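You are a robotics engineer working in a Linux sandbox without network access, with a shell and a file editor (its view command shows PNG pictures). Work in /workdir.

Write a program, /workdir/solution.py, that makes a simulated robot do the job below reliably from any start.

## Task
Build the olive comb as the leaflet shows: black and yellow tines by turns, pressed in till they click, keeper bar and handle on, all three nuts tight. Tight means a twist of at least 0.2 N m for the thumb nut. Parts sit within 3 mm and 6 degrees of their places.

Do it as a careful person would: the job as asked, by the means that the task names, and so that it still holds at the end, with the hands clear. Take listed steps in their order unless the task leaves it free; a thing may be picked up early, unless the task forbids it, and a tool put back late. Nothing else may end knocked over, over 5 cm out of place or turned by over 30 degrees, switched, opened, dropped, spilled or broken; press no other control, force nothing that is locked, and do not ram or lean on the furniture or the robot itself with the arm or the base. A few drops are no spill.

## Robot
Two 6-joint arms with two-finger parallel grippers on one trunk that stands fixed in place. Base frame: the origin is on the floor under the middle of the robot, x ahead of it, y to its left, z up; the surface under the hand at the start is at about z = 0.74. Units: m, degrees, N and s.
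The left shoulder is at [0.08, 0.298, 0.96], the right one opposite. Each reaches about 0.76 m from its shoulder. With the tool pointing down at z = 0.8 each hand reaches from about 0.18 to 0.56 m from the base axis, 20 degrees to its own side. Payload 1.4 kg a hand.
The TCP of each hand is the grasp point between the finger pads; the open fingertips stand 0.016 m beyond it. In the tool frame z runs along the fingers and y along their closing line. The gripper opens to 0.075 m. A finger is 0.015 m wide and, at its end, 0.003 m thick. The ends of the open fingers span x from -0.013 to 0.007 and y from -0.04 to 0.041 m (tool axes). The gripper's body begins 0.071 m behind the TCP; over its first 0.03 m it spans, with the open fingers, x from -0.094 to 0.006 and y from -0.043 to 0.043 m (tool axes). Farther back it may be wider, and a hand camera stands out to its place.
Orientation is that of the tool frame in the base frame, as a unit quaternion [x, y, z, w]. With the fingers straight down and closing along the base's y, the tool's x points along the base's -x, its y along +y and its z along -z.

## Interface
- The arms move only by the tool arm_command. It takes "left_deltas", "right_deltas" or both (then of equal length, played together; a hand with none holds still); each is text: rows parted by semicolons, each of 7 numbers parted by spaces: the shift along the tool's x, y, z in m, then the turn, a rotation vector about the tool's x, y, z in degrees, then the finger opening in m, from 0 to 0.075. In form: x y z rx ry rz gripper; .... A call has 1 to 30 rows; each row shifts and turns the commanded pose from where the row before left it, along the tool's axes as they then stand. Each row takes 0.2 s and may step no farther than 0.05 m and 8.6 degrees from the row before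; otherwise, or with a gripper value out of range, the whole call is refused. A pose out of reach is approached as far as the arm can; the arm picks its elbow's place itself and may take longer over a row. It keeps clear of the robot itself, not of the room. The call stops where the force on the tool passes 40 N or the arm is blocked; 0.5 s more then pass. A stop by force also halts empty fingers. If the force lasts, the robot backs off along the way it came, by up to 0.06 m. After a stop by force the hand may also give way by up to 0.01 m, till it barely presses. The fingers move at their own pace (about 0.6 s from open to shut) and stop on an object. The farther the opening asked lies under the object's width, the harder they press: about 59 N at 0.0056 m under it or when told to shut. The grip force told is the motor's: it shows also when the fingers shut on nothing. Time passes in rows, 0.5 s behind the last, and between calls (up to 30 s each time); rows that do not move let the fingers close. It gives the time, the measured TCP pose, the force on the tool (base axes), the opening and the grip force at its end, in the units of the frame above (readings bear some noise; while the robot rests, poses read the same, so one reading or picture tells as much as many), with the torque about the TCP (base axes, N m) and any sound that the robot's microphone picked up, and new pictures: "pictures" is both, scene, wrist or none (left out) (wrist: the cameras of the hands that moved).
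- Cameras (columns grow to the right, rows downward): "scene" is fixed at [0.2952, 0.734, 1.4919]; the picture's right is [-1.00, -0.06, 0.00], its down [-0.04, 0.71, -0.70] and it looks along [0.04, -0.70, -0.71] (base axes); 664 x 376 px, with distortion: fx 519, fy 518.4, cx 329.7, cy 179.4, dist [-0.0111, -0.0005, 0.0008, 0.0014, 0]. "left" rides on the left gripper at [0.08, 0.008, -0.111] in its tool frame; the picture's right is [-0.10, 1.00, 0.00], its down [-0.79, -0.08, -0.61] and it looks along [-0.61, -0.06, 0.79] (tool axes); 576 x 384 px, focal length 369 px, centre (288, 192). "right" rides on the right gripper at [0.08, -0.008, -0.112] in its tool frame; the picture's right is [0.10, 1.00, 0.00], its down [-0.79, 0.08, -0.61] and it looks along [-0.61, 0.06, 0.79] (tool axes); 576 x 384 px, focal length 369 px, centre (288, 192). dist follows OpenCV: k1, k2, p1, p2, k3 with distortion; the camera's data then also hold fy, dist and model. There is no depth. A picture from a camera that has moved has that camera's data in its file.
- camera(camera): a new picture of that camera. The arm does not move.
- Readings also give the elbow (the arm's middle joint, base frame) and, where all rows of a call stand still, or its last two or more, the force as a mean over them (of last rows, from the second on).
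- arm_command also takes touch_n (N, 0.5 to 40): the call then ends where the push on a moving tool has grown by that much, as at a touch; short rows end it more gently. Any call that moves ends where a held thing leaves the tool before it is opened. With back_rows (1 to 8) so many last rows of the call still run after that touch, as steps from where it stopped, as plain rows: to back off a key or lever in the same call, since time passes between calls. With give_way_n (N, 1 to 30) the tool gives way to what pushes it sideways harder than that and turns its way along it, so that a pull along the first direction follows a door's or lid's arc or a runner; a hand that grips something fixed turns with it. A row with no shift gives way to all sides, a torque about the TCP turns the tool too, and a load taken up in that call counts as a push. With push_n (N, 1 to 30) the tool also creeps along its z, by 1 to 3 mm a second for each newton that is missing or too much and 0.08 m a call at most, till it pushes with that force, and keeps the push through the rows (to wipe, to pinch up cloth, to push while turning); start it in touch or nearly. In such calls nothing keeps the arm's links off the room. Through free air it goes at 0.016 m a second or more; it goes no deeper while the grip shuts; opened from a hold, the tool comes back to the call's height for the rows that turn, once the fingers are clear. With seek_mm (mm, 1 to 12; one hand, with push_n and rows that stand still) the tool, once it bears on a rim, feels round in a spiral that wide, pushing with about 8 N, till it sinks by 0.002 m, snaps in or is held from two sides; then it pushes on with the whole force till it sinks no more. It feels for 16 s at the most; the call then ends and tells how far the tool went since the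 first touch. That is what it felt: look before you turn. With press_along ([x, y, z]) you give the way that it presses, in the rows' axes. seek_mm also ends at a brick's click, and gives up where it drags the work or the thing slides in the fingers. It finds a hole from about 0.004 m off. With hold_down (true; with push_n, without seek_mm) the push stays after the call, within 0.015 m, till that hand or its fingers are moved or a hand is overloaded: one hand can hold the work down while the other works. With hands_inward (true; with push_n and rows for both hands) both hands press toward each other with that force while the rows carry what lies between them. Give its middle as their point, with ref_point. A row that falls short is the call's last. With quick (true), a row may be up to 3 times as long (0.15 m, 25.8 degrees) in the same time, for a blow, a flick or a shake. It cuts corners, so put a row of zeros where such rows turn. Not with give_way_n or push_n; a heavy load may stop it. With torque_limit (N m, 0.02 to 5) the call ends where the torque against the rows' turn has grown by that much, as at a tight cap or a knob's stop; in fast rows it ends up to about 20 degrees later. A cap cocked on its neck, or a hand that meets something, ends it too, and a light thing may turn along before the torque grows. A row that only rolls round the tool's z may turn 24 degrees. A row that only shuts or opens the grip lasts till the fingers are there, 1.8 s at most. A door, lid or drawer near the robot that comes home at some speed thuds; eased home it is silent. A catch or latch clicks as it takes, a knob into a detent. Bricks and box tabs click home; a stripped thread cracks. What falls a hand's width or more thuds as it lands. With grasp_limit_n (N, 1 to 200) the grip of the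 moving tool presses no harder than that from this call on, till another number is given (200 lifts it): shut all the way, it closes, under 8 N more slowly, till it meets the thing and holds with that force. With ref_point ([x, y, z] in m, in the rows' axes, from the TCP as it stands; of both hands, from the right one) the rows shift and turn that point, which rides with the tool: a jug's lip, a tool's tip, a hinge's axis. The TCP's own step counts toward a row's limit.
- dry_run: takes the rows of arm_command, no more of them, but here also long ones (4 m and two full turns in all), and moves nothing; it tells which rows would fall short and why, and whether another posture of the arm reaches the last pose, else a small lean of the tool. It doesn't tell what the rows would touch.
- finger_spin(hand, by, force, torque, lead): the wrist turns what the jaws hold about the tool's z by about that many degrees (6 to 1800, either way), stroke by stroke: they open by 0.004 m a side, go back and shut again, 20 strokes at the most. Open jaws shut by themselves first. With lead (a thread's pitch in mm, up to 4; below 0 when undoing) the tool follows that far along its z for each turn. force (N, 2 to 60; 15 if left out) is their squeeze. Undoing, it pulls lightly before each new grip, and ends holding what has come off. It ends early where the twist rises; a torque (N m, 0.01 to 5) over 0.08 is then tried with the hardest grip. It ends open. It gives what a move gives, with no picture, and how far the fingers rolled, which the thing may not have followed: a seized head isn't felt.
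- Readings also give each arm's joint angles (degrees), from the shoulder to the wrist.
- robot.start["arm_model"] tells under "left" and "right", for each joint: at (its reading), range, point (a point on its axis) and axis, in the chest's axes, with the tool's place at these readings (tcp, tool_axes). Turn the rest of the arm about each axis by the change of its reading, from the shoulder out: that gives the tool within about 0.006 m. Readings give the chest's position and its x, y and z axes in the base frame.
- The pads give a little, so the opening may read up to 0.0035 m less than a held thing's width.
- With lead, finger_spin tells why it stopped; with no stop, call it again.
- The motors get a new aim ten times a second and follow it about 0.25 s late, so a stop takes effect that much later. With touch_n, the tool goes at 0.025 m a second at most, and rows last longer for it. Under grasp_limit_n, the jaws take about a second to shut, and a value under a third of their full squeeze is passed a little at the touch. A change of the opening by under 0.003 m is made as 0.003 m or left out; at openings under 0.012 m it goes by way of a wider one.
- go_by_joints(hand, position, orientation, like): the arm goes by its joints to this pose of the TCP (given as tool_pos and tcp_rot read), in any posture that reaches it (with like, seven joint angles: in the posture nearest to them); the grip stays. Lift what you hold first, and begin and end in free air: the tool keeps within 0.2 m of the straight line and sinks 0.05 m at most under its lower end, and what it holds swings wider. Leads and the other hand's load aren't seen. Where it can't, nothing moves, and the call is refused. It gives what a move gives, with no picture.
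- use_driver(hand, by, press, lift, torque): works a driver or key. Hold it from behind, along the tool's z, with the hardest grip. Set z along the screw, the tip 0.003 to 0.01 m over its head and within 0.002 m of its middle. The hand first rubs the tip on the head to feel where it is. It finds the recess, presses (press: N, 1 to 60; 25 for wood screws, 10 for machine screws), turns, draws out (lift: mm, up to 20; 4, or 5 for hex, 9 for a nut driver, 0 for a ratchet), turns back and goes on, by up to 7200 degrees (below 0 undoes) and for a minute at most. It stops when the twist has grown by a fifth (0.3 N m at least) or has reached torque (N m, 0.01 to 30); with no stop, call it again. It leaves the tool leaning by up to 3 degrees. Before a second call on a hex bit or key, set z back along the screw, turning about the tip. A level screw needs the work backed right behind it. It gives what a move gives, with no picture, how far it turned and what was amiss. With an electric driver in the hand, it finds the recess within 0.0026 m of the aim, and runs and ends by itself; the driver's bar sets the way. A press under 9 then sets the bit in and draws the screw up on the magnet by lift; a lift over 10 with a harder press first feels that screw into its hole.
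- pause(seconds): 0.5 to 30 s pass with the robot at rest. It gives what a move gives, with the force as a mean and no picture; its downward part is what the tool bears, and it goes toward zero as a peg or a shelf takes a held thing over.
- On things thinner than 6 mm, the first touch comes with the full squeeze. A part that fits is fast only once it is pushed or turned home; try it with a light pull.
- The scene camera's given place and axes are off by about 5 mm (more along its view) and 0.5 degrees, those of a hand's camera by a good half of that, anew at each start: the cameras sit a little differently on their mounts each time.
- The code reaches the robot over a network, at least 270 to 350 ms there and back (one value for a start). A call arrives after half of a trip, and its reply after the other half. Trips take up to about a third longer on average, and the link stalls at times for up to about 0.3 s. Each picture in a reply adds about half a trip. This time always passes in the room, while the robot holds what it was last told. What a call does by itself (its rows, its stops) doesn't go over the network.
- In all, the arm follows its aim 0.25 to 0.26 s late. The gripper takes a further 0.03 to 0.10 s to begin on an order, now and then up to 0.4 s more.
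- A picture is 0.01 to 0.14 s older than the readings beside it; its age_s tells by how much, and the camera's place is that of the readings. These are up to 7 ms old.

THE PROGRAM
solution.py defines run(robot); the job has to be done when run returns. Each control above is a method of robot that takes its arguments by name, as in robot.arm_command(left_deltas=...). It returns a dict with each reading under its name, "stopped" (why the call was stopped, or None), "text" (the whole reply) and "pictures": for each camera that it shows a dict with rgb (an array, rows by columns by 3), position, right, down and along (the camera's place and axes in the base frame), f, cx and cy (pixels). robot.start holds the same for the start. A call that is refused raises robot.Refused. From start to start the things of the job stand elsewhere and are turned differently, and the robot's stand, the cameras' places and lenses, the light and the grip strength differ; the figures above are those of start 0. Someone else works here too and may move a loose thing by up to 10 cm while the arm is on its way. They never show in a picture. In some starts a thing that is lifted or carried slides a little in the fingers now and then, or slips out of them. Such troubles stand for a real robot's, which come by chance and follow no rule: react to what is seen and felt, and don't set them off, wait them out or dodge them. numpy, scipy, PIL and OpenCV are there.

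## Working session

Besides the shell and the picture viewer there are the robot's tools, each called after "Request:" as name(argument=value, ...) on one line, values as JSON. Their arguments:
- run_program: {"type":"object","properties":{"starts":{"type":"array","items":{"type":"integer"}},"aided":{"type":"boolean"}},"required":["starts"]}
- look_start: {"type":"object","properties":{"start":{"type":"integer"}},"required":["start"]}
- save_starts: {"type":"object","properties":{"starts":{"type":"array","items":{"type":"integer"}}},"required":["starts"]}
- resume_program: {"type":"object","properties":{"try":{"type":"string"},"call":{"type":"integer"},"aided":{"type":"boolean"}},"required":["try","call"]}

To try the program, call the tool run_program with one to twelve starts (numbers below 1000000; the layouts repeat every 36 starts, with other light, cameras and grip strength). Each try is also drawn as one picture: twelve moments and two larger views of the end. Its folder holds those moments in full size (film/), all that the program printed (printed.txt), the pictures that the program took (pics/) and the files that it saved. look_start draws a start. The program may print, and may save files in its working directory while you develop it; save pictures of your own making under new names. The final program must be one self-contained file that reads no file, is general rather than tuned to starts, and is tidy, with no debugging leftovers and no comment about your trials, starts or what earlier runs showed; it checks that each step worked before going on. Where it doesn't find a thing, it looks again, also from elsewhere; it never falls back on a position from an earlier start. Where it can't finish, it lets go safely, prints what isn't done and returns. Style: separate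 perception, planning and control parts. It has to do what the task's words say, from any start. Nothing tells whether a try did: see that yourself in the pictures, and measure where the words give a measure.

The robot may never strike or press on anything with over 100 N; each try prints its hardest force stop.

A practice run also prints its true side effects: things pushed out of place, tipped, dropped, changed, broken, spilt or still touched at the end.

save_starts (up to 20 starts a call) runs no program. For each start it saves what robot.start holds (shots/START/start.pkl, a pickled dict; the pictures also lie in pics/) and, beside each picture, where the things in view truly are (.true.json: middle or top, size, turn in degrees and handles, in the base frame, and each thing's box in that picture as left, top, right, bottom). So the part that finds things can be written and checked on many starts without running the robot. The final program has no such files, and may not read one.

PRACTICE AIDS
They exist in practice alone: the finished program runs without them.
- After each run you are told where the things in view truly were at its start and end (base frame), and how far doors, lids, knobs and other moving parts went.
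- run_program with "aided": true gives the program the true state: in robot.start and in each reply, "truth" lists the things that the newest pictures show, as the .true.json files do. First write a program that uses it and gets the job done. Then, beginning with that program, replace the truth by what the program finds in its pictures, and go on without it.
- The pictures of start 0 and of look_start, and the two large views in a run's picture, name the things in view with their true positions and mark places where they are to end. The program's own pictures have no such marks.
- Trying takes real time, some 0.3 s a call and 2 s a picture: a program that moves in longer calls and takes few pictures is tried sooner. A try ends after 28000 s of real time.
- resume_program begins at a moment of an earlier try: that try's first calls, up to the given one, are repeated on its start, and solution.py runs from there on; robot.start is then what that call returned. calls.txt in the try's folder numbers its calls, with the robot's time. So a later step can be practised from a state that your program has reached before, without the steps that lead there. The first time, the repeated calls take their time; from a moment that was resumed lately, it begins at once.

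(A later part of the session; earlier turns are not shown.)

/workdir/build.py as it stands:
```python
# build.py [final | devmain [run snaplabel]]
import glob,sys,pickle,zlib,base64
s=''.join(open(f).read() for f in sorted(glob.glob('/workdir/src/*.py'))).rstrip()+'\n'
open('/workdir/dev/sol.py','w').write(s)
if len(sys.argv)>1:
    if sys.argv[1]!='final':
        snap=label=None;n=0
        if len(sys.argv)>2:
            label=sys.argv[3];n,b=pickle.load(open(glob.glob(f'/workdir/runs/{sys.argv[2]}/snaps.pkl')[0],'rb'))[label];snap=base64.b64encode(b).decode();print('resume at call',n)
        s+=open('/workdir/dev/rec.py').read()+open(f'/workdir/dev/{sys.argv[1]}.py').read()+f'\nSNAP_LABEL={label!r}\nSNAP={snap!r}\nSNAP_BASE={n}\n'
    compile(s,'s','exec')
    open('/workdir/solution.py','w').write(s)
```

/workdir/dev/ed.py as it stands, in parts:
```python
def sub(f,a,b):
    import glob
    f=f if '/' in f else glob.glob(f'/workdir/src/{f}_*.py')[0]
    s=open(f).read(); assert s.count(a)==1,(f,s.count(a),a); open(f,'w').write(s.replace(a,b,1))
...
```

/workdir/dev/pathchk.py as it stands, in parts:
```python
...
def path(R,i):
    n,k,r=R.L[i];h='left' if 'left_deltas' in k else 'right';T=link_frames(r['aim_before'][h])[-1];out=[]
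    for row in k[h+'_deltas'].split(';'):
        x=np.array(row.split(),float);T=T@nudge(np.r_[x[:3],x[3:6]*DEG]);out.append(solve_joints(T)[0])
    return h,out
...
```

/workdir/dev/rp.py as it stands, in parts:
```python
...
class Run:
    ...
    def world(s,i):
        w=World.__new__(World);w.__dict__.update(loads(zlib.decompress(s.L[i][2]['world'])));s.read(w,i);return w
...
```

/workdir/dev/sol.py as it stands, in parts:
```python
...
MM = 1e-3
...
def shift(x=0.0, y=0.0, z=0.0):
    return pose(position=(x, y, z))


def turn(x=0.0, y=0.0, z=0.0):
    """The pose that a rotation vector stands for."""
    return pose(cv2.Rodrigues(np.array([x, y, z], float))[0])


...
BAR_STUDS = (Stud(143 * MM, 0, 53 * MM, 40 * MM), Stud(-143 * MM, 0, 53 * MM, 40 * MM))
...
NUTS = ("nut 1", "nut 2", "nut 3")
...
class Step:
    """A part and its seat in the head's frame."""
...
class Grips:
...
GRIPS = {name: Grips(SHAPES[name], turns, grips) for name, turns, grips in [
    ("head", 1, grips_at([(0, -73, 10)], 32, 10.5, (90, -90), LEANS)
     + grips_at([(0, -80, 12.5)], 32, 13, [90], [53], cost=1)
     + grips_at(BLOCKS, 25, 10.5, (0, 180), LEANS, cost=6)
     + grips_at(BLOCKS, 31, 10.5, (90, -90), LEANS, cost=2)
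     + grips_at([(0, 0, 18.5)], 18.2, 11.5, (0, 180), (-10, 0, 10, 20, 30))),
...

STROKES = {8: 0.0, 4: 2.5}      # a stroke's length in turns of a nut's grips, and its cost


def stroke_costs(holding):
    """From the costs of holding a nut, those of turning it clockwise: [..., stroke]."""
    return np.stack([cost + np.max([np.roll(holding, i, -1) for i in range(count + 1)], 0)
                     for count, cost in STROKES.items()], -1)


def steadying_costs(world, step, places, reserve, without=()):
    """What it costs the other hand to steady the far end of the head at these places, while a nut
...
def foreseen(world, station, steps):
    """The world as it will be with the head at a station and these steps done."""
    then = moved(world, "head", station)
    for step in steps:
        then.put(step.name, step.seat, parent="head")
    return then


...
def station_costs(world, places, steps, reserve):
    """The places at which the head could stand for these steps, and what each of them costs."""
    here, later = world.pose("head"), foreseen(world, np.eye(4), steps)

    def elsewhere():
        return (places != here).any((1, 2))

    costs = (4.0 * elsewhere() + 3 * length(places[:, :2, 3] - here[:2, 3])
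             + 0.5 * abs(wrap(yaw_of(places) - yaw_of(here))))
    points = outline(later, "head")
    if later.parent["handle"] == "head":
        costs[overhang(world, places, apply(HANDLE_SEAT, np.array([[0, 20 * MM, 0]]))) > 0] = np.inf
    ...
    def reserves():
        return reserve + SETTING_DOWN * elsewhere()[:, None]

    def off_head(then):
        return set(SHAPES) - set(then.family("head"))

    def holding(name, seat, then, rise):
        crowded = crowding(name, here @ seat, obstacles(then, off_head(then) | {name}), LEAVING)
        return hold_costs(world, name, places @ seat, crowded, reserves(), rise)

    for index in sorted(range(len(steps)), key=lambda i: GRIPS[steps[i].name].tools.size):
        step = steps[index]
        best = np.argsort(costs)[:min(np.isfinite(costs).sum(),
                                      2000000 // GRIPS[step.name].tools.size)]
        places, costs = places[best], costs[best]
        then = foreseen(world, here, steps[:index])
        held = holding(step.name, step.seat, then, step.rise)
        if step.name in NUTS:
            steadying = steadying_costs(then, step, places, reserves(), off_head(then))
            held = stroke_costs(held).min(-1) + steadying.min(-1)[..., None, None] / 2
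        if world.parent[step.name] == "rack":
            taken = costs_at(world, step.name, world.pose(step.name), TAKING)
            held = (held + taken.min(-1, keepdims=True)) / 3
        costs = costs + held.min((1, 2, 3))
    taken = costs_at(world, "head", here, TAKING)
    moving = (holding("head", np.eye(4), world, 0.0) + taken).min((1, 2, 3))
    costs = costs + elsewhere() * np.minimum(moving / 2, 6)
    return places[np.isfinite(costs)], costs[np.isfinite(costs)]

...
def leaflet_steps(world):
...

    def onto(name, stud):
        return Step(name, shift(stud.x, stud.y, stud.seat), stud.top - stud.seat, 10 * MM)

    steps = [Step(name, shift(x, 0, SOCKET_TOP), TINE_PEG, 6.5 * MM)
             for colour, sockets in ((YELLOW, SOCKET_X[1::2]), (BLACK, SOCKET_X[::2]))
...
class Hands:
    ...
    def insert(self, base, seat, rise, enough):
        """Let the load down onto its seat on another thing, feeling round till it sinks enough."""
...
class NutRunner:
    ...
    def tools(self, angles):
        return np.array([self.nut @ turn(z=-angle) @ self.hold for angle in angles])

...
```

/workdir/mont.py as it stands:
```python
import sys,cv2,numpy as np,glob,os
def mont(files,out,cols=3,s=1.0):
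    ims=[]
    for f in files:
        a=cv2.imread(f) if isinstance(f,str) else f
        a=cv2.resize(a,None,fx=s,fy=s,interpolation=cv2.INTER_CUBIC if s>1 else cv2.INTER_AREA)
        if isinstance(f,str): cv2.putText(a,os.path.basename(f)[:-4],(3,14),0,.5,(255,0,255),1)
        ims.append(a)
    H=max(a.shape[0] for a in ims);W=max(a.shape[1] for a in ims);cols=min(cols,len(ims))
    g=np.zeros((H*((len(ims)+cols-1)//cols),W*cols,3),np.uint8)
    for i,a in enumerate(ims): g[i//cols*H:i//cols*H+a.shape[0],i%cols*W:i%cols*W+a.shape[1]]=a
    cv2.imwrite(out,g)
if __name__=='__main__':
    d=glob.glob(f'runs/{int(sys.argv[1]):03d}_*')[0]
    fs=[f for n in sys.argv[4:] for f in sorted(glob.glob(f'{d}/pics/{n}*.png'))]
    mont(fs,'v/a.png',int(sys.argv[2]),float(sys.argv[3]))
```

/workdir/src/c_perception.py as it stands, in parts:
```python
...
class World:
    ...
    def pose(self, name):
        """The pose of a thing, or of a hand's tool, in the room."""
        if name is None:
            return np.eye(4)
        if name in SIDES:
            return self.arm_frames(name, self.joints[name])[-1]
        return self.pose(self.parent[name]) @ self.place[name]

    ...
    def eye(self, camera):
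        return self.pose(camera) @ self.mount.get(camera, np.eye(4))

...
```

```bash
cd /workdir && cat src/f_control.py src/d_planning.py
```

```text
# =============================================================================================
# Control
# =============================================================================================

STIFFNESS = np.array([80, 80, 80, 40, 10, 10.0])    # N m per radian that a joint is off its aim
FULL_GRIP = 200


class Lead:
    """Learns how far each joint's aim has to be ahead of the posture that is wanted: by a bias that
    wanders, and by the joint's friction, the way that it last moved."""

    def __init__(self):
        self.way = np.zeros(6)
        self.terms = np.tile([0.0, 1.0], (6, 1))
        self.covariance = np.tile(np.diag([0.5 * DEG, 0.5])**2, (6, 1, 1))

    def factors(self, joints):
        friction = np.array([0.12, 0.05 + 0.035 * abs(sag_loads(joints)[0]), 0.15, 0.1, 0.15, 0.2])
        return np.c_[np.ones(6), self.way * friction * DEG]

    def aims(self, now, path):
        out = []
        for joints in path:
            moving = abs(joints - now) > 0.04 * DEG
            self.way = np.where(moving, np.sign(joints - now), self.way)
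            now = np.where(moving, joints, now)
            out.append(joints + (self.terms * self.factors(joints)).sum(1))
        return out

    def doubt(self, angle):
        self.covariance[:, 0, 0] += angle**2

    def learn(self, wanted, reached):
        factors = self.factors(wanted)
        shared = np.einsum("nij,nj->ni", self.covariance, factors)
        gain = shared / ((shared * factors).sum(1, keepdims=True) + (0.08 * DEG)**2)
        self.covariance -= gain[:, :, None] * shared[:, None]
        self.terms = np.clip(self.terms + gain * np.clip(wanted - reached, -DEG, DEG)[:, None],
                             [-3 * DEG, 0], [3 * DEG, 3])


def rows_through(aims, quick):
    """The shifts and turns that lead from aim to aim, none of them longer than a row may be."""
    rows = []
    for start, end in itertools.pairwise(link_frames(joints)[-1] for joints in aims):
        step = inverse(start) @ end
        size = max(length(step[:3, 3]) / 0.049, length(rotation_vector(step)) / (8.55 * DEG))
        tools = between(start, end, np.linspace(0, 1, int(size / (3 if quick else 1)) + 2))
        steps = inverse(tools[:-1]) @ tools[1:]
        rows += list(np.c_[steps[:, :3, 3], rotation_vector(steps) / DEG])
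    return rows


class Arms:
    """Turns joint paths into rows, and hands the readings on to the world."""

    def __init__(self, robot, world):
        self.robot, self.world = robot, world
        self.reply = None
        self.take_readings(robot.start)
        self.aim = dict(world.joints)
        self.lead = {side: Lead() for side in SIDES}
        self.opening = dict.fromkeys(SIDES, OPEN)
        self.clicks = 0

    def take_readings(self, reply):
        self.reply = reply
        for side in SIDES:
            angles = np.delete(reply[f"{side}_joint angles"], 2)
            coarse = link_frames((angles - READING_ZEROS) * READING_SIGNS[side] * DEG)[-1]
            rotation = Rotation.from_quat(reply[f"{side}_tcp_rot"]).as_matrix() + coarse[:3, :3]
            tool = from_axes(rotation.T, reply[f"{side}_tool_pos"])
            self.world.read_arm(side, solve_joints(inverse(ARM_BASE[side]) @ tool)[0],
                                reply[f"{side}_finger_gap"])

    def view(self, camera, reply=None):
        view = View(camera, (reply or self.robot.camera(camera=camera))["pictures"][camera])
        if camera in SIDES:
            mount, load = self.world.mount[camera], self.world.held(camera)
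            view.hide_fingers(mount, self.world.gap[camera])
            if load:
                view.cover(SHAPES[load], inverse(mount) @ self.world.place[load])
        view.classify(self.world.eye(camera))
        return view

    def play(self, side, aims, **options):
        """Send an arm through these aims. Tells whether nothing stopped it."""
        rows = rows_through([self.aim[side], *aims], options.get("quick"))
        for first in range(0, len(rows), 30):
            text = "; ".join(" ".join(f"{value:.6f}" for value in (*row, self.opening[side]))
                             for row in rows[first:first + 30])
            self.take_readings(self.robot.arm_command(**{f"{side}_deltas": text}, **options))
            self.clicks += any(sound in self.reply["text"] for sound in ("snap", "click"))
            if self.reply["stopped"] or "out of reach" in self.reply["text"]:
                self.aim[side] = self.world.joints[side]
                self.lead[side].terms[:, 0] = 0
                self.lead[side].doubt(0.5 * DEG)
                self.mind_load(side)
                return False
        self.aim[side] = aims[-1]
        self.mind_load(side)
        return True

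    def mind_load(self, side):
        name = self.world.held(side)
        if name and self.world.gap[side] < 0.5 * GRIPS[name].widths.min():
            x, y, _ = self.world.pose(name)[:3, 3]
            self.world.put(name, on_table(x, y, 0) @ LYING[name])
            raise Lost(name)

    def follow(self, side, path, free=True, **options):
        """Play a path. If it ends in free air, learn from the miss."""
        start, lead = self.world.joints[side], self.lead[side]
        lead.doubt((0.06 + 0.4 * length(path[-1] - start)) * DEG)
        arrived = self.play(side, lead.aims(start, path), **options)
        if arrived and free:
            lead.learn(path[-1], self.world.joints[side])
        return arrived

    def check(self, side, goal):
        lowest = apply(goal, self.world.shape(side).corners)[:, 2].min()
        if lowest < TABLE_Z - 6 * MM or not in_reach(self.world, side, goal, 0):
            raise Trouble(f"the {side} arm cannot go where it should")

    def park(self, side):
        if length(self.world.pose(side)[:3, 3] - parking(side)[:3, 3]) > 60 * MM:
            self.travel(side, parking(side), alone=False)

    def travel(self, side, goal, least=TRAVEL_Z, alone=True):
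        """Go over the things to a pose, no lower than a height, with the other arm out of the way."""
        self.check(side, goal)
        if alone:
            self.park(OTHER[side])
        path = [self.world.joints[side]]
        for leg, stride in zip(travel_path(self.world, side, goal, least), (24, 38, 16)):
            if abs(leg[-1] - path[-1]).max() > 0.02 * DEG:
                path += list(paced(np.vstack([path[-1], leg]), stride * MM))
        if not self.follow(side, path[1:] or path):
            raise Trouble(f"the {side} arm was stopped on its way")

    def glide(self, side, goal, stride=8 * MM, **options):
        """Move the tool in a straight line."""
        self.check(side, goal)
        path = straight_path(self.world, side, self.world.pose(side), goal)
        return self.follow(side, paced(np.vstack([self.world.joints[side], path]), stride), **options)

    def miss(self, side, goal, point=np.zeros(3)):
        """How far a point that rides with the tool is from where it would be at a goal."""
        return (apply(self.world.pose(side), point[None]) - apply(goal, point[None]))[0]

    def settle(self, side, goal, within, point=np.zeros(3)):
        """Bring the tool to a pose, till a point that rides with it is where it should be."""
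        for _ in range(5):
            if length(self.miss(side, goal, point) * [1, 1, 0.4]) < within:
                break
            self.glide(side, goal)

    def touch_down(self, side):
        """Let the tool sink till it, or what it holds, meets something."""
        tool = self.world.pose(side)
        self.glide(side, shift(z=TABLE_Z + 22 * MM - tool[2, 3]) @ tool, free=False, touch_n=6)

    def set_fingers(self, side, opening, squeeze=FULL_GRIP):
        self.opening[side] = opening
        self.lead[side].doubt(0.2 * DEG)        # the load may change
        self.play(side, [self.aim[side]] * 2, grasp_limit_n=squeeze)

    def leverage(self, side, joints, point):
        """How far the aim has to be ahead for each newton of a push down at a point."""
        twists, down = joint_twists(self.world.arm_frames(side, joints)), np.array([0, 0, -1.0])
        return twists.T @ np.r_[down, np.cross(point, down)] / STIFFNESS

    def press(self, side, point, force):
        """Push straight down at a point and ease off again."""
        ahead = force * self.leverage(side, self.world.joints[side], point)
        shares = (0.15, 0.3, 0.45, 0.6, 0.75, 0.9, 1, 1, 1, 0.75, 0.5, 0.25, 0.1, 0)
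        self.play(side, [self.aim[side] + share * ahead for share in shares])

    def bear_down(self, side, tools, point, forces, **options):
        """Go through tool poses, and push down at a point with one force, or one for each."""
        path = self.world.joints_for(side, np.array(tools))[0]
        forces = np.broadcast_to(forces, len(path))
        aims = self.lead[side].aims(self.world.joints[side], path)
        return self.play(side, [aim + force * self.leverage(side, joints, point)
                                for aim, joints, force in zip(aims, path, forces)], **options)

    def twist(self, side, point):
        """The torque (N m) that the hand puts on what it holds, clockwise round a point."""
        lever = self.world.pose(side)[:3, 3] - point
        return (self.reply[f"{side}_ft_torque"]
                + np.cross(lever, self.reply[f"{side}_contact_force"]))[2]


# =============================================================================================
# Planning: reach, room and paths
# =============================================================================================

OPEN = 75 * MM
TRAVEL_Z = TABLE_Z + 130 * MM   # only the leaflet stands higher
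LIFT = 20 * MM                  # a way between things begins and ends straight up by this much
PLINTH = np.array([0.182, 0.43, 0.867])     # the upper front corners of what the arms stand on
BULK = np.array([[-17, 0, -9], [-38, 0, -73], [80, 0, -115]]) * MM      # fingers, body, camera
OFF_PLINTH = np.array([44, 73, 23]) * MM
OFF_SHOULDER = np.array([150, 150, 110]) * MM
SCANT, AMPLE = 3 * MM, 14 * MM  # reserves of reach


def bearing(side, point):
    """The heading from an arm's base to a point."""
    return np.arctan2(point[1] - ARM_BASE[side][1, 3], point[0] - ARM_BASE[side][0, 3])


def nearer_side(point):
    return min(SIDES, key=lambda side: length(point[:2] - ARM_BASE[side][:2, 3]))


def body_room(side, joints):
    """How much nearer to the robot's own body the hand may come in these postures."""
    spots = apply(ARM_BASE[side] @ link_frames(joints)[-1], BULK)
    return np.minimum(length((abs(spots) - PLINTH).clip(0)) - OFF_PLINTH,
                      length(spots[..., :2] - ARM_BASE[side][:2, 3]) - OFF_SHOULDER).min(-1)


def effort(world, side, tools, reserve):
    """How awkward tool poses are for an arm; infinite within a reserve of its limits."""
    joints, spare = map(np.array, world.joints_for(side, tools))
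    near = (spare > 0) & (tools[..., 0, 3] < 0.42)
    spare[near] = np.minimum(spare[near], body_room(side, joints[near]))
    to_stops = np.minimum(joints - JOINT_LOW, JOINT_HIGH - joints).min(-1)
    possible = (spare > reserve) & (to_stops / DEG > np.minimum(reserve / MM, 6))
    cost = (3 * ramp(spare, 30 * MM, 0)**2 + 0.3 * (joints[..., 4] / (30 * DEG))**2
            + 0.2 * (joints[..., 5] / (60 * DEG))**2)
    for mishap in world.mishaps:
        cost = cost + 3 * np.exp(-(((tools - mishap) * [1.5, 1.5, 1.5, 25])**2).sum((-1, -2)))
    return np.where(possible, cost, np.inf)


def in_reach(world, side, tools, reserve):
    return np.isfinite(effort(world, side, tools, reserve))


def obstacles(world, without=()):
    """Points on all the things but these."""
    return np.vstack([apply(world.pose(name), SHAPES[name].cloud) for name in world.things()
                      if name not in without] + [np.zeros((1, 3))])


def room(shape, frame, points, enough=15 * MM):
    """How far a shape at this pose keeps from these points, up to what is enough."""
    local = apply(inverse(frame), points)
    near = (local > shape.corners.min(0) - enough) & (local < shape.corners.max(0) + enough)
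    return shape.distance(local[near.all(1)]).min(initial=enough)


def is_clear(world, side, tools, margin=12 * MM):
    """Whether a hand and its load keep away from all other things at all these tool poses."""
    bodies = [(world.shape(name), world.relative(name, side)) for name in world.family(side)]
    points = obstacles(world, world.family(side))
    return all(room(shape, tool @ place, points, margin) >= margin
               for tool in tools for shape, place in bodies)


def raised(world, side, tool, height):
    """The tool pose lifted till hand and load are above a height, and drawn in till in reach."""
    bulk = np.vstack([apply(world.relative(name, side), world.shape(name).corners)
                      for name in world.family(side)])
    tool = shift(z=max(0, height - apply(tool, bulk)[:, 2].min())) @ tool
    inward = unit(ARM_BASE[side][:2, 3] - tool[:2, 3])
    tools = np.array([shift(*(inward * drawn * MM)) @ tool
                      for drawn in sorted(range(-120, 121, 3), key=abs)])
    return tools[in_reach(world, side, tools, SCANT / 2).argmax()]


def straight_path(world, side, start, goal):
    """The joint readings along a straight way, without those at its start."""
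    way = max(length(goal[:3, 3] - start[:3, 3]),
              0.15 * length(rotation_vector(inverse(start) @ goal)))
    shares = np.linspace(0, 1, int(way / (4 * MM)) + 2)[1:]
    return world.joints_for(side, between(start, goal, shares))[0]


def travel_path(world, side, goal, least):
    """The joint readings along three legs: up, across at the lowest clear height, and down."""
    def climb(tool, height):
        top = raised(world, side, tool, height)[2, 3] - tool[2, 3]
        top = max(top, 0 if is_clear(world, side, [tool]) else LIFT)
        return [raised(world, side, shift(z=z) @ tool, 0) for z in np.linspace(0, top, 8)]

    for height in [*np.arange(least, TRAVEL_Z, 20 * MM), TRAVEL_Z, TRAVEL_Z + 60 * MM]:
        up, down = climb(world.pose(side), height), climb(goal, height)[::-1]
        ends = world.joints_for(side, np.array([up[-1], down[0]]))[0]
        count = int(abs(ends[1] - ends[0]).max() / (3 * DEG)) + 3
        across = [raised(world, side, world.arm_frames(side, joints)[-1], height)
                  for joints in np.linspace(*ends, count)]
        if is_clear(world, side, across, np.interp(count, [5, 12], [12 * MM, 24 * MM])):
            break
    return [world.joints_for(side, np.array(leg))[0] for leg in (up[1:], across, [*down[:-1], goal])]


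def paced(path, stride):
    """Postures along a path, at most a stride of the tool apart, easing in and out."""
    tools = np.array([link_frames(joints)[-1] for joints in path])
    steps = inverse(tools[:-1]) @ tools[1:]
    passed = np.r_[0, np.cumsum(np.maximum(length(steps[:, :3, 3]),
                                           0.3 * length(rotation_vector(steps))) + 1e-9)]
    for count in itertools.count(1):
        rank = np.arange(count)
        strides = stride * np.minimum(1, np.minimum(0.3 * (rank + 1), 0.1 * (count - rank)**1.5))
        if strides.sum() >= passed[-1]:
            marks = np.cumsum(strides) * passed[-1] / strides.sum()
            return np.transpose([np.interp(marks, passed, column) for column in path.T])


def viewpoint(world, side, point, distance, roll=0.0):
    """A tool pose from which the hand's camera sees a point past the fingers, or None."""
    for farther, lean in itertools.product((0, 0.05, 0.1, 0.16, 0.24), (0, 12, -12, 24, 36, -24)):
        sight = CAMERA_MOUNT[side] @ shift(*(unit(np.array([0, -0.3, 1])) * (distance + farther)))
        tool = (shift(*point) @ leaning(bearing(side, point) + roll, lean * DEG)
                @ shift(*-sight[:3, 3]))
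        if (tool[2, 3] > TRAVEL_Z + 20 * MM and in_reach(world, side, tool, 20 * MM)
                and is_clear(world, side, [tool], 30 * MM)):
            return raised(world, side, tool, TRAVEL_Z)
    return None


def stand_off(world, side, tool, back, aside=0.0):
    """A clear tool pose short of this one, from which the camera sees where the tool will go."""
    towards_base = np.sign((ARM_BASE[side][:3, 3] - tool[:3, 3]) @ tool[:3, 1])
    for distance in np.arange(back, 0.2, 15 * MM):
        off = raised(world, side, tool @ shift(y=aside * towards_base, z=-distance), 0)
        if is_clear(world, side, [off]):
            break
    return off


def parking(side):
    outward = np.sign(ARM_BASE[side][1, 3])
    return shift(0.2, outward * 0.5, 1.0) @ leaning(outward * 55 * DEG, 0)
```

```bash
cd /workdir && cat dev/ed.py && cat dev/t_plan.py && python - <<'EOF'
import sys; sys.path.insert(0,'dev')
from ed import *
sub('e','''    def onto(name, stud):
        return Step(name, shift(stud.x, stud.y, stud.seat), stud.top - stud.seat, 10 * MM)
''','''    def onto(name, stud):
        post = turn(z=np.pi * (stud.x > 0)) if stud in BAR_STUDS else None
        return Step(name, shift(stud.x, stud.y, stud.seat), stud.top - stud.seat, 10 * MM, post)
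''')
sub('e','''STROKES = {8: 0.0, 4: 2.5}      # a stroke's length in turns of a nut's grips, and its cost
''','''STROKES = {8: 0.0, 6: 0.7, 4: 2.0}      # a stroke's length in turns of a nut's grips, and its cost
''')
sub('e','''    return np.stack([cost + np.max([np.roll(holding, i, -1) for i in range(count + 1)], 0)
''','''    holding = holding + 25 * (1 + GRIPS[NUTS[0]].tools[..., 2, 2])    # a leaning hand feels less
    return np.stack([cost + np.max([np.roll(holding, i, -1) for i in range(count + 1)], 0)
''')
EOF
grep -n "Stud\|STUD" src/*.py | head -20
```

```text
def sub(f,a,b):
    import glob
    f=f if '/' in f else glob.glob(f'/workdir/src/{f}_*.py')[0]
    s=open(f).read(); assert s.count(a)==1,(f,s.count(a),a); open(f,'w').write(s.replace(a,b,1))
def cut(f,a,z,b):
    "replace from a up to (not including) z"
    import glob
    f=f if '/' in f else glob.glob(f'/workdir/src/{f}_*.py')[0]
    s=open(f).read(); assert s.count(a)==1,(f,s.count(a),a); i=s.index(a); j=s.index(z,i+len(a)) if z else len(s); open(f,'w').write(s[:i]+b+s[j:])
import sys,pickle,time,os;sys.path.insert(0,'/workdir');sys.path.insert(0,'/workdir/dev');os.chdir('/workdir')
from sol import *
import sol as S,tab
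from mont import mont
np.set_printoptions(precision=2,suppress=True,linewidth=200)
LEAF=pickle.load(open('dev/leaf.pkl','rb'))
def tp(t):
    T=on_table(*t['centre'][:2],t['yaw']*DEG)
    return T@shift(y=.035) if t['name']=='comb head' else T
def mk(i):
    d=pickle.load(open(f'shots/{i}/start.pkl','rb'));w=World(d['pictures']['scene']);T=tab.truth(i)
    for h in SIDES: w.read_arm(h,solve_joints(inverse(ARM_BASE[h])@parking(h))[0],.075)
    g=lambda n:[tp(t) for t in T if t['name']==n]
    w.put('head',g('comb head')[0]);w.put('bar',g('keeper bar')[0]);w.put('handle',g('comb handle')[0]);w.put('leaflet',LEAF[i])
    L=g('long tine');w.put('rack',on_table(*np.mean([t[:2,3] for t in L],0),yaw_of(L[0]))@shift(y=-.024))
    for c in (BLACK,YELLOW):
        for n,s in zip([n for n in TINES if TINES[n]==c],RACK_SLOTS[c]): w.put(n,s,parent='rack')
    N=g('thumb nut');rng=np.random.default_rng(i)
    v=View('scene',d['pictures']['scene']);v.classify(w.eye('scene'));w.put('nut 1',np.eye(4))
    N+=[c for c in candidates(w,[v],'nut 1',WORK_AREA) if all(length(c[:2,3]-n[:2,3])>.03 for n in N)]
    for n,p in zip(NUTS,N): w.put(n,p)
    if os.environ.get('ERR'):
        r=np.random.default_rng(i+int(os.environ['ERR']))
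        for h in SIDES: w.errors[h][[0,1,9,10,11]]=r.normal(size=5)*[.008,.008,3*DEG,2*DEG,2*DEG]
    for n in NUTS[len(N):]:
        while True:
            p=shift(*rng.uniform(-.08,.02,1),*rng.uniform(-.12,.1,1))@N[0]
            if gaps(w,w.things(),p,footprint(n))>.03: w.put(n,p);break
    P=obstacles(w)[:-1,:2];w.table=(P.min(0)-[0,.11],P.max(0)+[0,.11])
    return w
def draw(ws,lab):
    a=np.full((300,400,3),255,np.uint8);px=lambda p:np.c_[200-(p[:,1]+.05)*330,300-(p[:,0]-.02)*330].astype(np.int32)
    cv2.rectangle(a,*map(tuple,px(np.array(ws[0].table))),(200,200,200),1)
    for k,w in enumerate(ws):
        for n in w.things():
            col={'head':(0,100,255),'bar':(120,120,120),'handle':(30,80,140),'rack':(100,200,220),'leaflet':(255,200,200)}.get(n,(0,160,0) if n in NUTS else (0,0,0))
            for s in SHAPES[n].solids:
                h=cv2.convexHull(px(apply(w.pose(n),s.corners)))
                cv2.fillConvexPoly(a,h,col) if k==1 else cv2.polylines(a,[h],True,col if k==0 else (255,0,255) if n=='head' else col)
    for h in SIDES: cv2.circle(a,tuple(px(ARM_BASE[h][None,:3,3])[0]),4,(0,0,0),-1)
    cv2.putText(a,str(lab),(3,22),0,.7,(0,0,255),2);return a
if __name__=='__main__':
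  ims=[]
  for i in eval(sys.argv[1]):
    w=mk(i);t0=time.time();steps=leaflet_steps(w);ws=[w.fork()];s=f'{i:2d}'
    try:
      served=0
      for k,st in enumerate(steps):
        if served<=0:
            for n in w.loose_parts():
              for _ in range(2):
                if not can_take(w,n):
                    P=plan_slide(w,n)
                    if P: w.put(n,P[3]@w.pose(n));s+=f' [SLIDE {n} {P[2]} {P[3][:2,3]}]'
                    elif (m:=plan_clearing(w,n)): w.put(*m);s+=f' [CLEAR {m[0]}]'
            moves,served=plan_arrangement(w,steps[k:]);s+=f' <{served}>'
            for n,p in moves:
                g=plan_grip(w,n,p);w.put(n,p);s+=' [H%s%d %.2f,%.2f,%d]'%('LR'[g[0]],g[1],p[0,3],p[1,3],yaw_of(p)/DEG) if n=='head' else ' [%s]'%n[0]
            ws.append(w.fork())
        g=plan_grip(w,st.name,w.pose('head')@st.seat,st.rise)
        lean=lambda T:round(np.arccos(-T[2,2])/DEG)
        if k>11 and k!=14: s+=' %s%s%d'%(st.name[0],'LR'[g[0]],lean(GRIPS[st.name].tools[g[1],0]))
        if st.name in NUTS:
            h,T,sp,po=plan_stroke(w,st);s+='/%s%d%s%s'%(h[0],lean(T),'' if sp>2 else ':60','' if po is None else '+%d'%lean(po))
        w.put(st.name,st.seat,parent='head');served-=1
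    except Trouble as e: s+=' FAIL '+str(e)
    print(s,'%.0fs'%(time.time()-t0),flush=True);ims.append(draw(ws,i))
  mont(ims,sys.argv[2] if len(sys.argv)>2 else 'v/a.png',5,.9)
src/b_shapes.py:24:class Stud:
src/b_shapes.py:32:BAR_STUDS = (Stud(143 * MM, 0, 53 * MM, 40 * MM), Stud(-143 * MM, 0, 53 * MM, 40 * MM))
src/b_shapes.py:33:HANDLE_STUD = Stud(0, -62 * MM, 31.5 * MM, 19 * MM)
src/b_shapes.py:186:    for stud in (*BAR_STUDS, HANDLE_STUD):
src/b_shapes.py:215:    holes = [(x, 6) for x in SOCKET_X / MM] + [(stud.x / MM, 3.7) for stud in BAR_STUDS]
src/e_grips.py:391:        post = turn(z=np.pi * (stud.x > 0)) if stud in BAR_STUDS else None
src/e_grips.py:399:    handle = Step("handle", HANDLE_SEAT, HANDLE_STUD.top - 7 * MM, 5.5 * MM)
src/e_grips.py:400:    return [*steps, bar, *map(onto, nuts, BAR_STUDS), handle, onto(nuts[-1], HANDLE_STUD)]
```

```bash
cd /workdir && export OMP_NUM_THREADS=1 && sed -i "s/'' if sp>2 else ':60'/'' if sp>2 else ':%d'%round(sp\/DEG)/" dev/t_plan.py && python build.py && (timeout 560 python dev/t_plan.py "range(0,18)" v/a.png > /tmp/p1.txt 2>&1 & timeout 560 python dev/t_plan.py "range(18,36)" v/b.png > /tmp/p2.txt 2>&1; wait); cat /tmp/p1.txt /tmp/p2.txt
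```

```text
 0 <16> [b] [n] nR30/r0:60+10 nL0/l0:90+10 nR0/l10:60 16s
 1 <16> [HR1 0.41,0.02,-59] nR30/r0:90+10 nR30/l10:60+0 nR0/l0:90 15s
 2 <16> [h] [HR66 0.39,0.01,-59] nR30/r0:90+10 nR20/l10:60+0 nR20/l0:90 17s
 3 <16> [h] [HR4 0.41,-0.03,-59] nR30/r0:90+10 nR10/l20:60+0 nR0/l0:90 14s
 4 <16> [HR2 0.43,0.07,-59] nR30/r10:60+10 nR30/l10:60+0 nR30/l0:90 15s
 5 <16> [n] [HL65 0.44,0.04,-90] nR0/r10:90+10 nL0/l10:90+10 nR0/r0:60 14s
 6 <16> [n] [n] [HR38 0.50,-0.01,-100] nR20/r0:60+10 nL0/l10:60+10 nR0/r0:60 14s
 7 <16> [b] [h] [HL2 0.42,-0.04,-59] nR0/r0:90+10 nR0/l20:60+0 nR0/l0:90 14s
 8 <11> [HL4 0.56,0.08,-100] <5> [b] [n] [n] [n] [HL4 0.48,0.02,-120] nR0/r10:60+0 nL30/l10:90+10 nR20/r10:90 46s
 9 <14> [b] [n] [HL64 0.45,0.03,100] nL30/l10:90+10 nR30/r0:90+10 <2> [HL9 0.49,0.05,-59] nR30/l0:90 24s
10 <16> [b] [h] [n] [HL4 0.50,0.02,-109] nR30/r10:60+10 nL0/l10:60+10 nR0/r10:60 14s
11 <16> [b] nR0/r10:90+10 nR30/l0:60+10 nR0/r0:60 15s
12 <16> [HR32 0.44,-0.02,-59] nR30/r10:90+10 nR30/l10:60+0 nR20/l10:90 13s
13 <16> [HR2 0.41,-0.02,-120] nR0/r10:60+0 nR30/l0:90+10 nR0/r0:90 14s
14 <14> [n] [n] [HR4 0.48,-0.24,-69] nR10/r0+20 nR0/l20:60+0 <2> [h] [HR4 0.54,-0.24,-19] nR30/r0:90 27s
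15 <16> [h] [n] [HL46 0.43,0.00,130] nR20/l20:60+10 nR0/r10:90+10 nR20/l10 16s
16 <16> [h] [HR11 0.43,-0.01,130] nR0/l20:60+10 nR10/r10:90+10 nR20/l10 16s
17 <16> [h] [n] [HL2 0.44,-0.01,-120] nR0/r10:60+0 nL0/l10:90+10 nR0/r0:90 13s
18 [SLIDE handle 0.04 [-0.03 -0.02]] <11> [HL48 0.54,0.36,150] <1> [b] FAIL the nut 1 cannot be brought to its place 77s
19 <16> [HL1 0.42,-0.04,-109] nR0/r0:60+10 nR30/l0:90+10 nR0/r0:90 14s
20 <16> [n] [HL6 0.46,0.05,-109] nR20/r10:60+0 nL0/l0:90+10 nR10/r10:90 15s
21 <16> [n] [HL3 0.47,-0.02,-109] nR0/r0:60+0 nL0/l10:60+10 nR0/r0:90 13s
22 <16> [h] [HR5 0.44,-0.00,-69] nR0/r0:90+10 nR20/l10:60+0 nR20/l0:90 15s
23 <14> [b] [n] [HR62 0.45,-0.15,100] nR0/l20:60+0 nR20/r0:90+10 <2> [HR9 0.51,-0.11,-130] nR30/r0:90 25s
24 [SLIDE nut 3 0.075 [-0.03  0.02]] <14> [n] [HR13 0.43,-0.06,110] nR30/l10:60+0 nR0/r0:90+10 <2> [h] [n] [HR9 0.49,-0.10,-140] nR0/r0:90 27s
25 <16> [HL1 0.40,-0.03,-109] nR0/r0:60+10 nR30/l0:90+10 nR0/r0:90 13s
26 <16> [b] [n] [n] [HL3 0.44,-0.01,-120] nR0/r10:60+0 nL0/l10:90+10 nR20/r0:90 15s
27 <16> [b] [n] [HL1 0.45,0.04,-109] nR0/r10:60+0 nL0/l0:90+10 nR0/r10:90 16s
28 <16> [n] [HR3 0.43,0.04,-69] nR0/r0:90+10 nR30/l0:60+0 nR30/l0:90 14s
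29 <16> [n] [HL2 0.43,0.07,-109] nR30/r10:60+0 nL0/l0:90+10 nR20/r10:90 15s
30 <16> [n] [HR4 0.45,-0.00,-59] nR30/r10:90+10 nR20/l10:60+0 nR30/l0:90 14s
31 <16> [b] [n] [HL66 0.45,-0.01,-120] nR20/r10:60+0 nL30/l10:90+10 nR30/r0:90 15s
32 <11> [HR14 0.64,-0.07,-80] [HL56 0.67,0.24,-90] <3> [n] [HL5 0.47,-0.14,-80] nR30/r0:90+10 nR10/l20:60+0 <2> [HR4 0.53,-0.30,-30] nR0/r0:90 42s
33 [SLIDE nut 3 0.075 [-0.04 -0.01]] <16> [h] [n] [HL19 0.45,0.07,-90] nR0/r0:60+10 nL0/l0:90+10 nR30/l0:60 14s
34 [SLIDE nut 2 0.075 [-0.04 -0.01]] <16> [h] [n] [HL12 0.40,-0.04,119] nR30/l20:60+0 nR30/r0:90+10 nR10/r10 13s
35 <16> [h] [n] [HL1 0.44,0.07,-109] nR0/r10:60+0 nL0/l0:90+10 nR10/r10:90 13s
```

View /workdir/v/b.png

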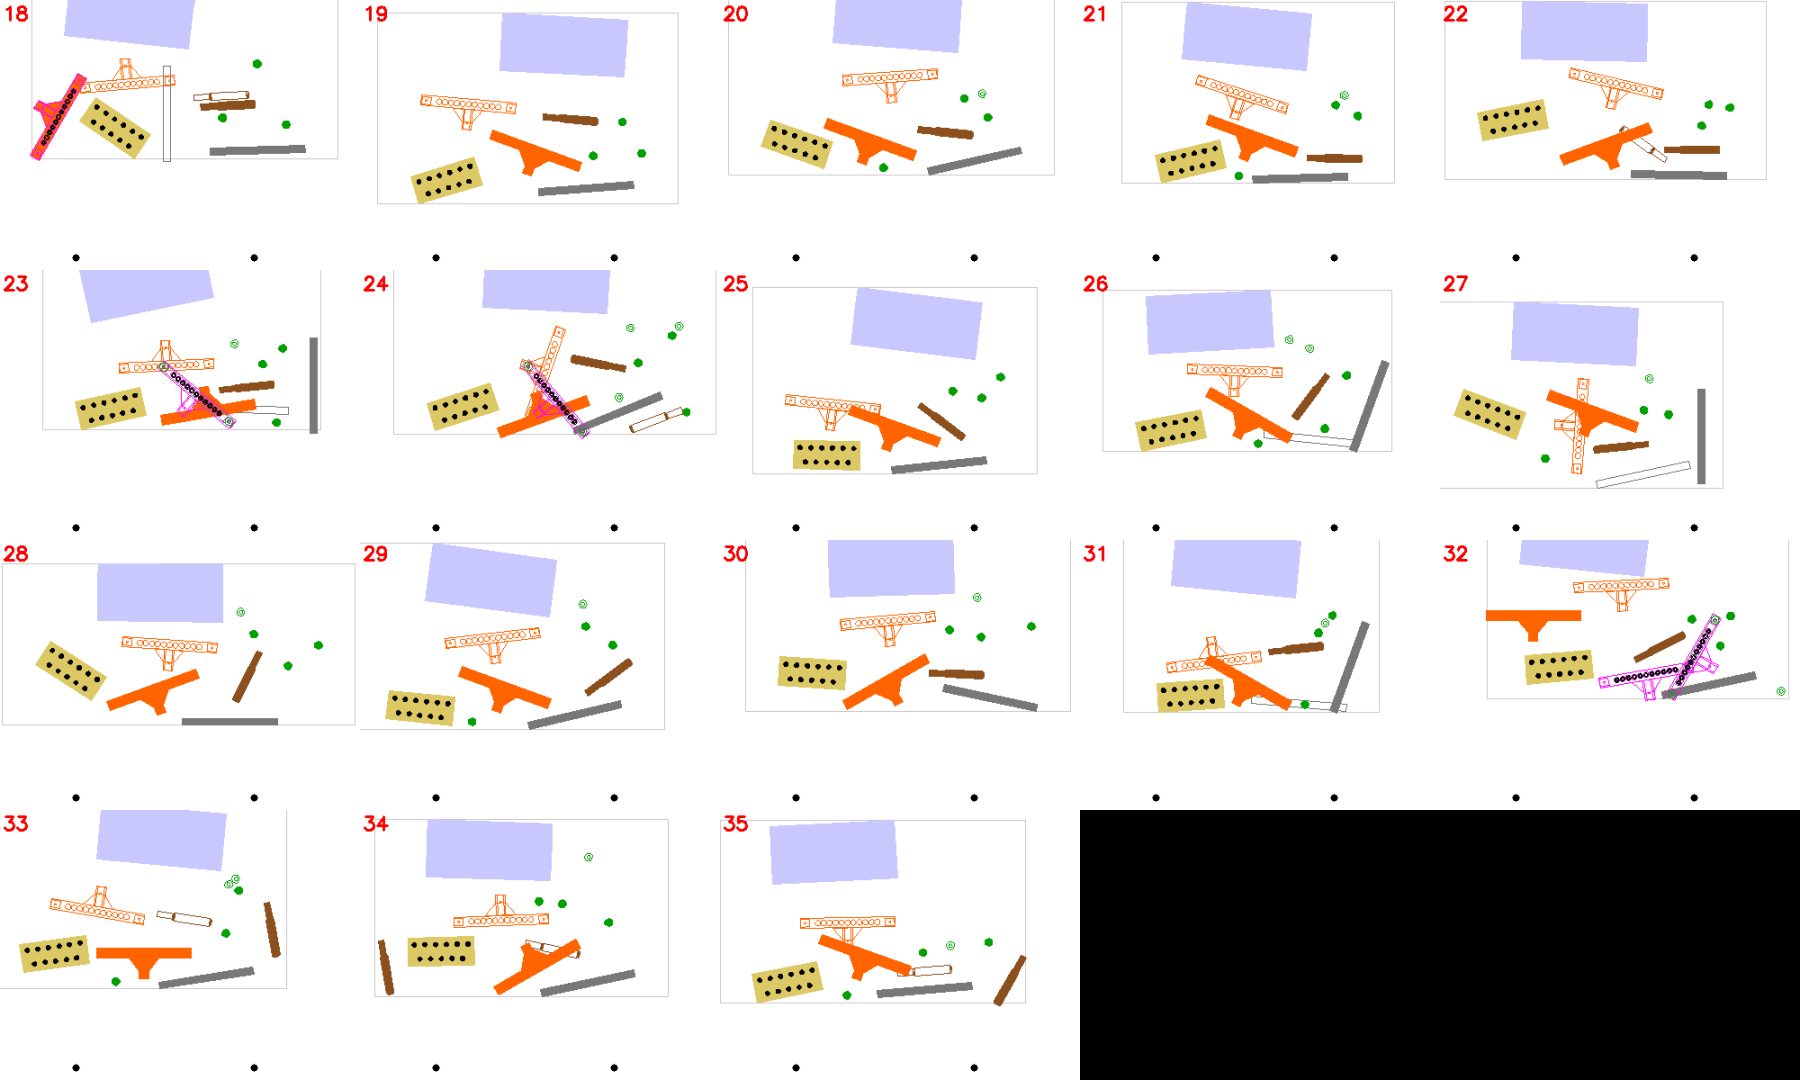

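```bash
cd /workdir && export OMP_NUM_THREADS=1 && python - <<'EOF'
import sys; sys.path.insert(0,'dev')
from ed import *
sub('e','''    here, later = world.pose("head"), foreseen(world, np.eye(4), steps)
''','''    here = world.pose("head")
    later = foreseen(world, here, steps)
''')
sub('e','''    for index in sorted(range(len(steps)), key=lambda i: GRIPS[steps[i].name].tools.size):
''','''    def steadying(step):
        return steadying_costs(later, step, places, reserves(), off_head(later)).min(-1) / 4

    costs += sum(steadying(step).min(1) for step in steps)
    for index in sorted(range(len(steps)), key=lambda i: GRIPS[steps[i].name].tools.size):
''')
sub('e','''            steadying = steadying_costs(then, step, places, reserves(), off_head(then))
            held = stroke_costs(held).min(-1) + steadying.min(-1)[..., None, None] / 2
''','''            held = stroke_costs(held).min(-1) + steadying(step)[..., None, None]
''')
EOF
python build.py && (timeout 560 python dev/t_plan.py "[18,8,9,14,0,5,6]" v/a.png > /tmp/p1.txt 2>&1 & timeout 560 python dev/t_plan.py "[32,23,24,33,34,10,11,15]" v/b.png > /tmp/p2.txt 2>&1; wait); cat /tmp/p1.txt /tmp/p2.txt
```

```text
18 [SLIDE handle 0.04 [-0.03 -0.02]] <16> [b] [h] [n] [n] [HL48 0.52,-0.16,119] [HR66 0.52,-0.14,-69] nR0/r10:90+20 nR30/l20:60+10 nR0/r30 18s
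 8 <16> [b] [h] [n] [n] [n] [HL4 0.50,-0.02,-90] nR0/r0:60+10 nL0/l0:60+10 nR20/r0:60 14s
 9 <14> [b] [n] [HL64 0.45,0.03,100] nL30/l10:90+10 nR30/r0:90+10 <2> [HL9 0.49,0.05,-59] nR30/l0:90 24s
14 <14> [h] [n] [n] [HR4 0.48,-0.22,-69] nR10/r0+20 nR30/l20:60+0 <2> [h] [HR4 0.54,-0.28,-30] nR30/r0:90 26s
 0 <16> [b] [n] nR30/r0:60+10 nL0/l0:90+10 nR0/l10:60 16s
 5 <16> [n] [HL65 0.44,0.04,-90] nR0/r10:90+10 nL0/l10:90+10 nR0/r0:60 16s
 6 <16> [n] [n] [HR38 0.50,-0.01,-100] nR20/r0:60+10 nL0/l10:60+10 nR0/r0:60 17s
32 <14> [n] [HR14 0.67,-0.39,-40] [HR28 0.43,-0.06,100] nR30/l0:60+0 nR0/r0:90+10 <2> [HR9 0.53,-0.30,-19] nR20/r0:90 28s
23 <14> [b] [n] [HR62 0.43,-0.13,100] nR0/l10:60+0 nR20/r0:90+10 <2> [HR9 0.51,-0.11,-130] nR30/r0:90 24s
24 [SLIDE nut 3 0.075 [-0.03  0.02]] <14> [n] [HR13 0.43,-0.06,110] nR30/l10:60+0 nR0/r0:90+10 <2> [h] [n] [HR9 0.49,-0.10,-140] nR0/r0:90 31s
33 [SLIDE nut 3 0.075 [-0.04 -0.01]] <16> [b] [h] [n] [HL11 0.43,0.01,-59] nR0/r0:90+10 nL0/l10:60+0 nR30/l0:90 16s
34 [SLIDE nut 2 0.075 [-0.04 -0.01]] <16> [h] [n] [HL12 0.40,-0.04,119] nR30/l20:60+0 nR30/r0:90+10 nR10/r10 16s
10 <16> [b] [h] [n] [HL4 0.50,0.02,-109] nR30/r10:60+10 nL0/l10:60+10 nR0/r10:60 17s
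11 <16> [b] nR0/r10:90+10 nR30/l0:60+10 nR0/r0:60 19s
15 <16> [h] [n] [HL46 0.43,0.00,130] nR20/l20:60+10 nR0/r10:90+10 nR20/l10 20s
```

```bash
cd /workdir && export OMP_NUM_THREADS=1 && cat dev/x4.py && python build.py x4 && timeout 550 python dev/fake2.py 34 2>&1 | tail -15; tail -30 /tmp/out.txt
```

```text
def main(job, rec, label):
    w, a = job.world, job.arms
    if not label:
        job.look_round(); rec.snap('surveyed')
    try:
        while job.steps:
            rec.snap(job.steps[0].name)
            job.persist(job.steps[0]); job.steps.pop(0)
        print('done')
    except Trouble as t: print('GAVE UP', t); say('GAVE UP', t)
    job.withdraw()
done
[589 1328] > twist right [ 0.45 -0.01  0.76]
[589 1328] < twist 0.4192
[590 1329]   TEXT  snap
[590 1329] > twist right [ 0.45 -0.01  0.76]
[590 1329] < twist 0.4192
[591 1330]   TEXT  snap
[591 1330] > twist right [ 0.45 -0.01  0.76]
[591 1330] < twist 0.4191
[592 1331]   TEXT  snap
[592 1331] > twist right [ 0.45 -0.01  0.76]
[592 1331] < twist 0.4191
[593 1332]   TEXT  snap
[593 1332] > twist right [ 0.45 -0.01  0.76]
[593 1332] < twist 0.4190
[594 1333]   TEXT  snap
[594 1333] > twist right [ 0.45 -0.01  0.76]
[594 1333] < twist 0.4190
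[595 1334]   TEXT  snap
[595 1334] > twist right [ 0.45 -0.01  0.76]
[595 1334] < twist 0.4189
[596 1336]   TEXT  snap
[597 1337]   TEXT  snap
[597 1337] < wring True
[597 1337] > sits right nut 2
[598 1341]   TEXT  snap
[598 1341]     travel r [410. -45. 910.] lean 12 miss [-0.1  0.1  0.2] bias [ 0.  0. -0.  0.  0.  0.] [0.2 0.  0.2 0.4 0.1 0. ] F [-0.1, -0.4, 0.0] gap 36.0
[599 1341] < sits True
[600 1347]   TEXT  snap
[600 1347]     travel r [ 200. -500. 1000.] lean 0 miss [-0.2  0.3  0. ] bias [ 0.  0. -0. -0.  0.  0.] [0.2 0.  0.2 0.4 0.1 0. ] F [-0.1, -0.4, 0.0] gap 36.0
[600 1347] real time 67.69 cpu 67.91 pictures 106
```

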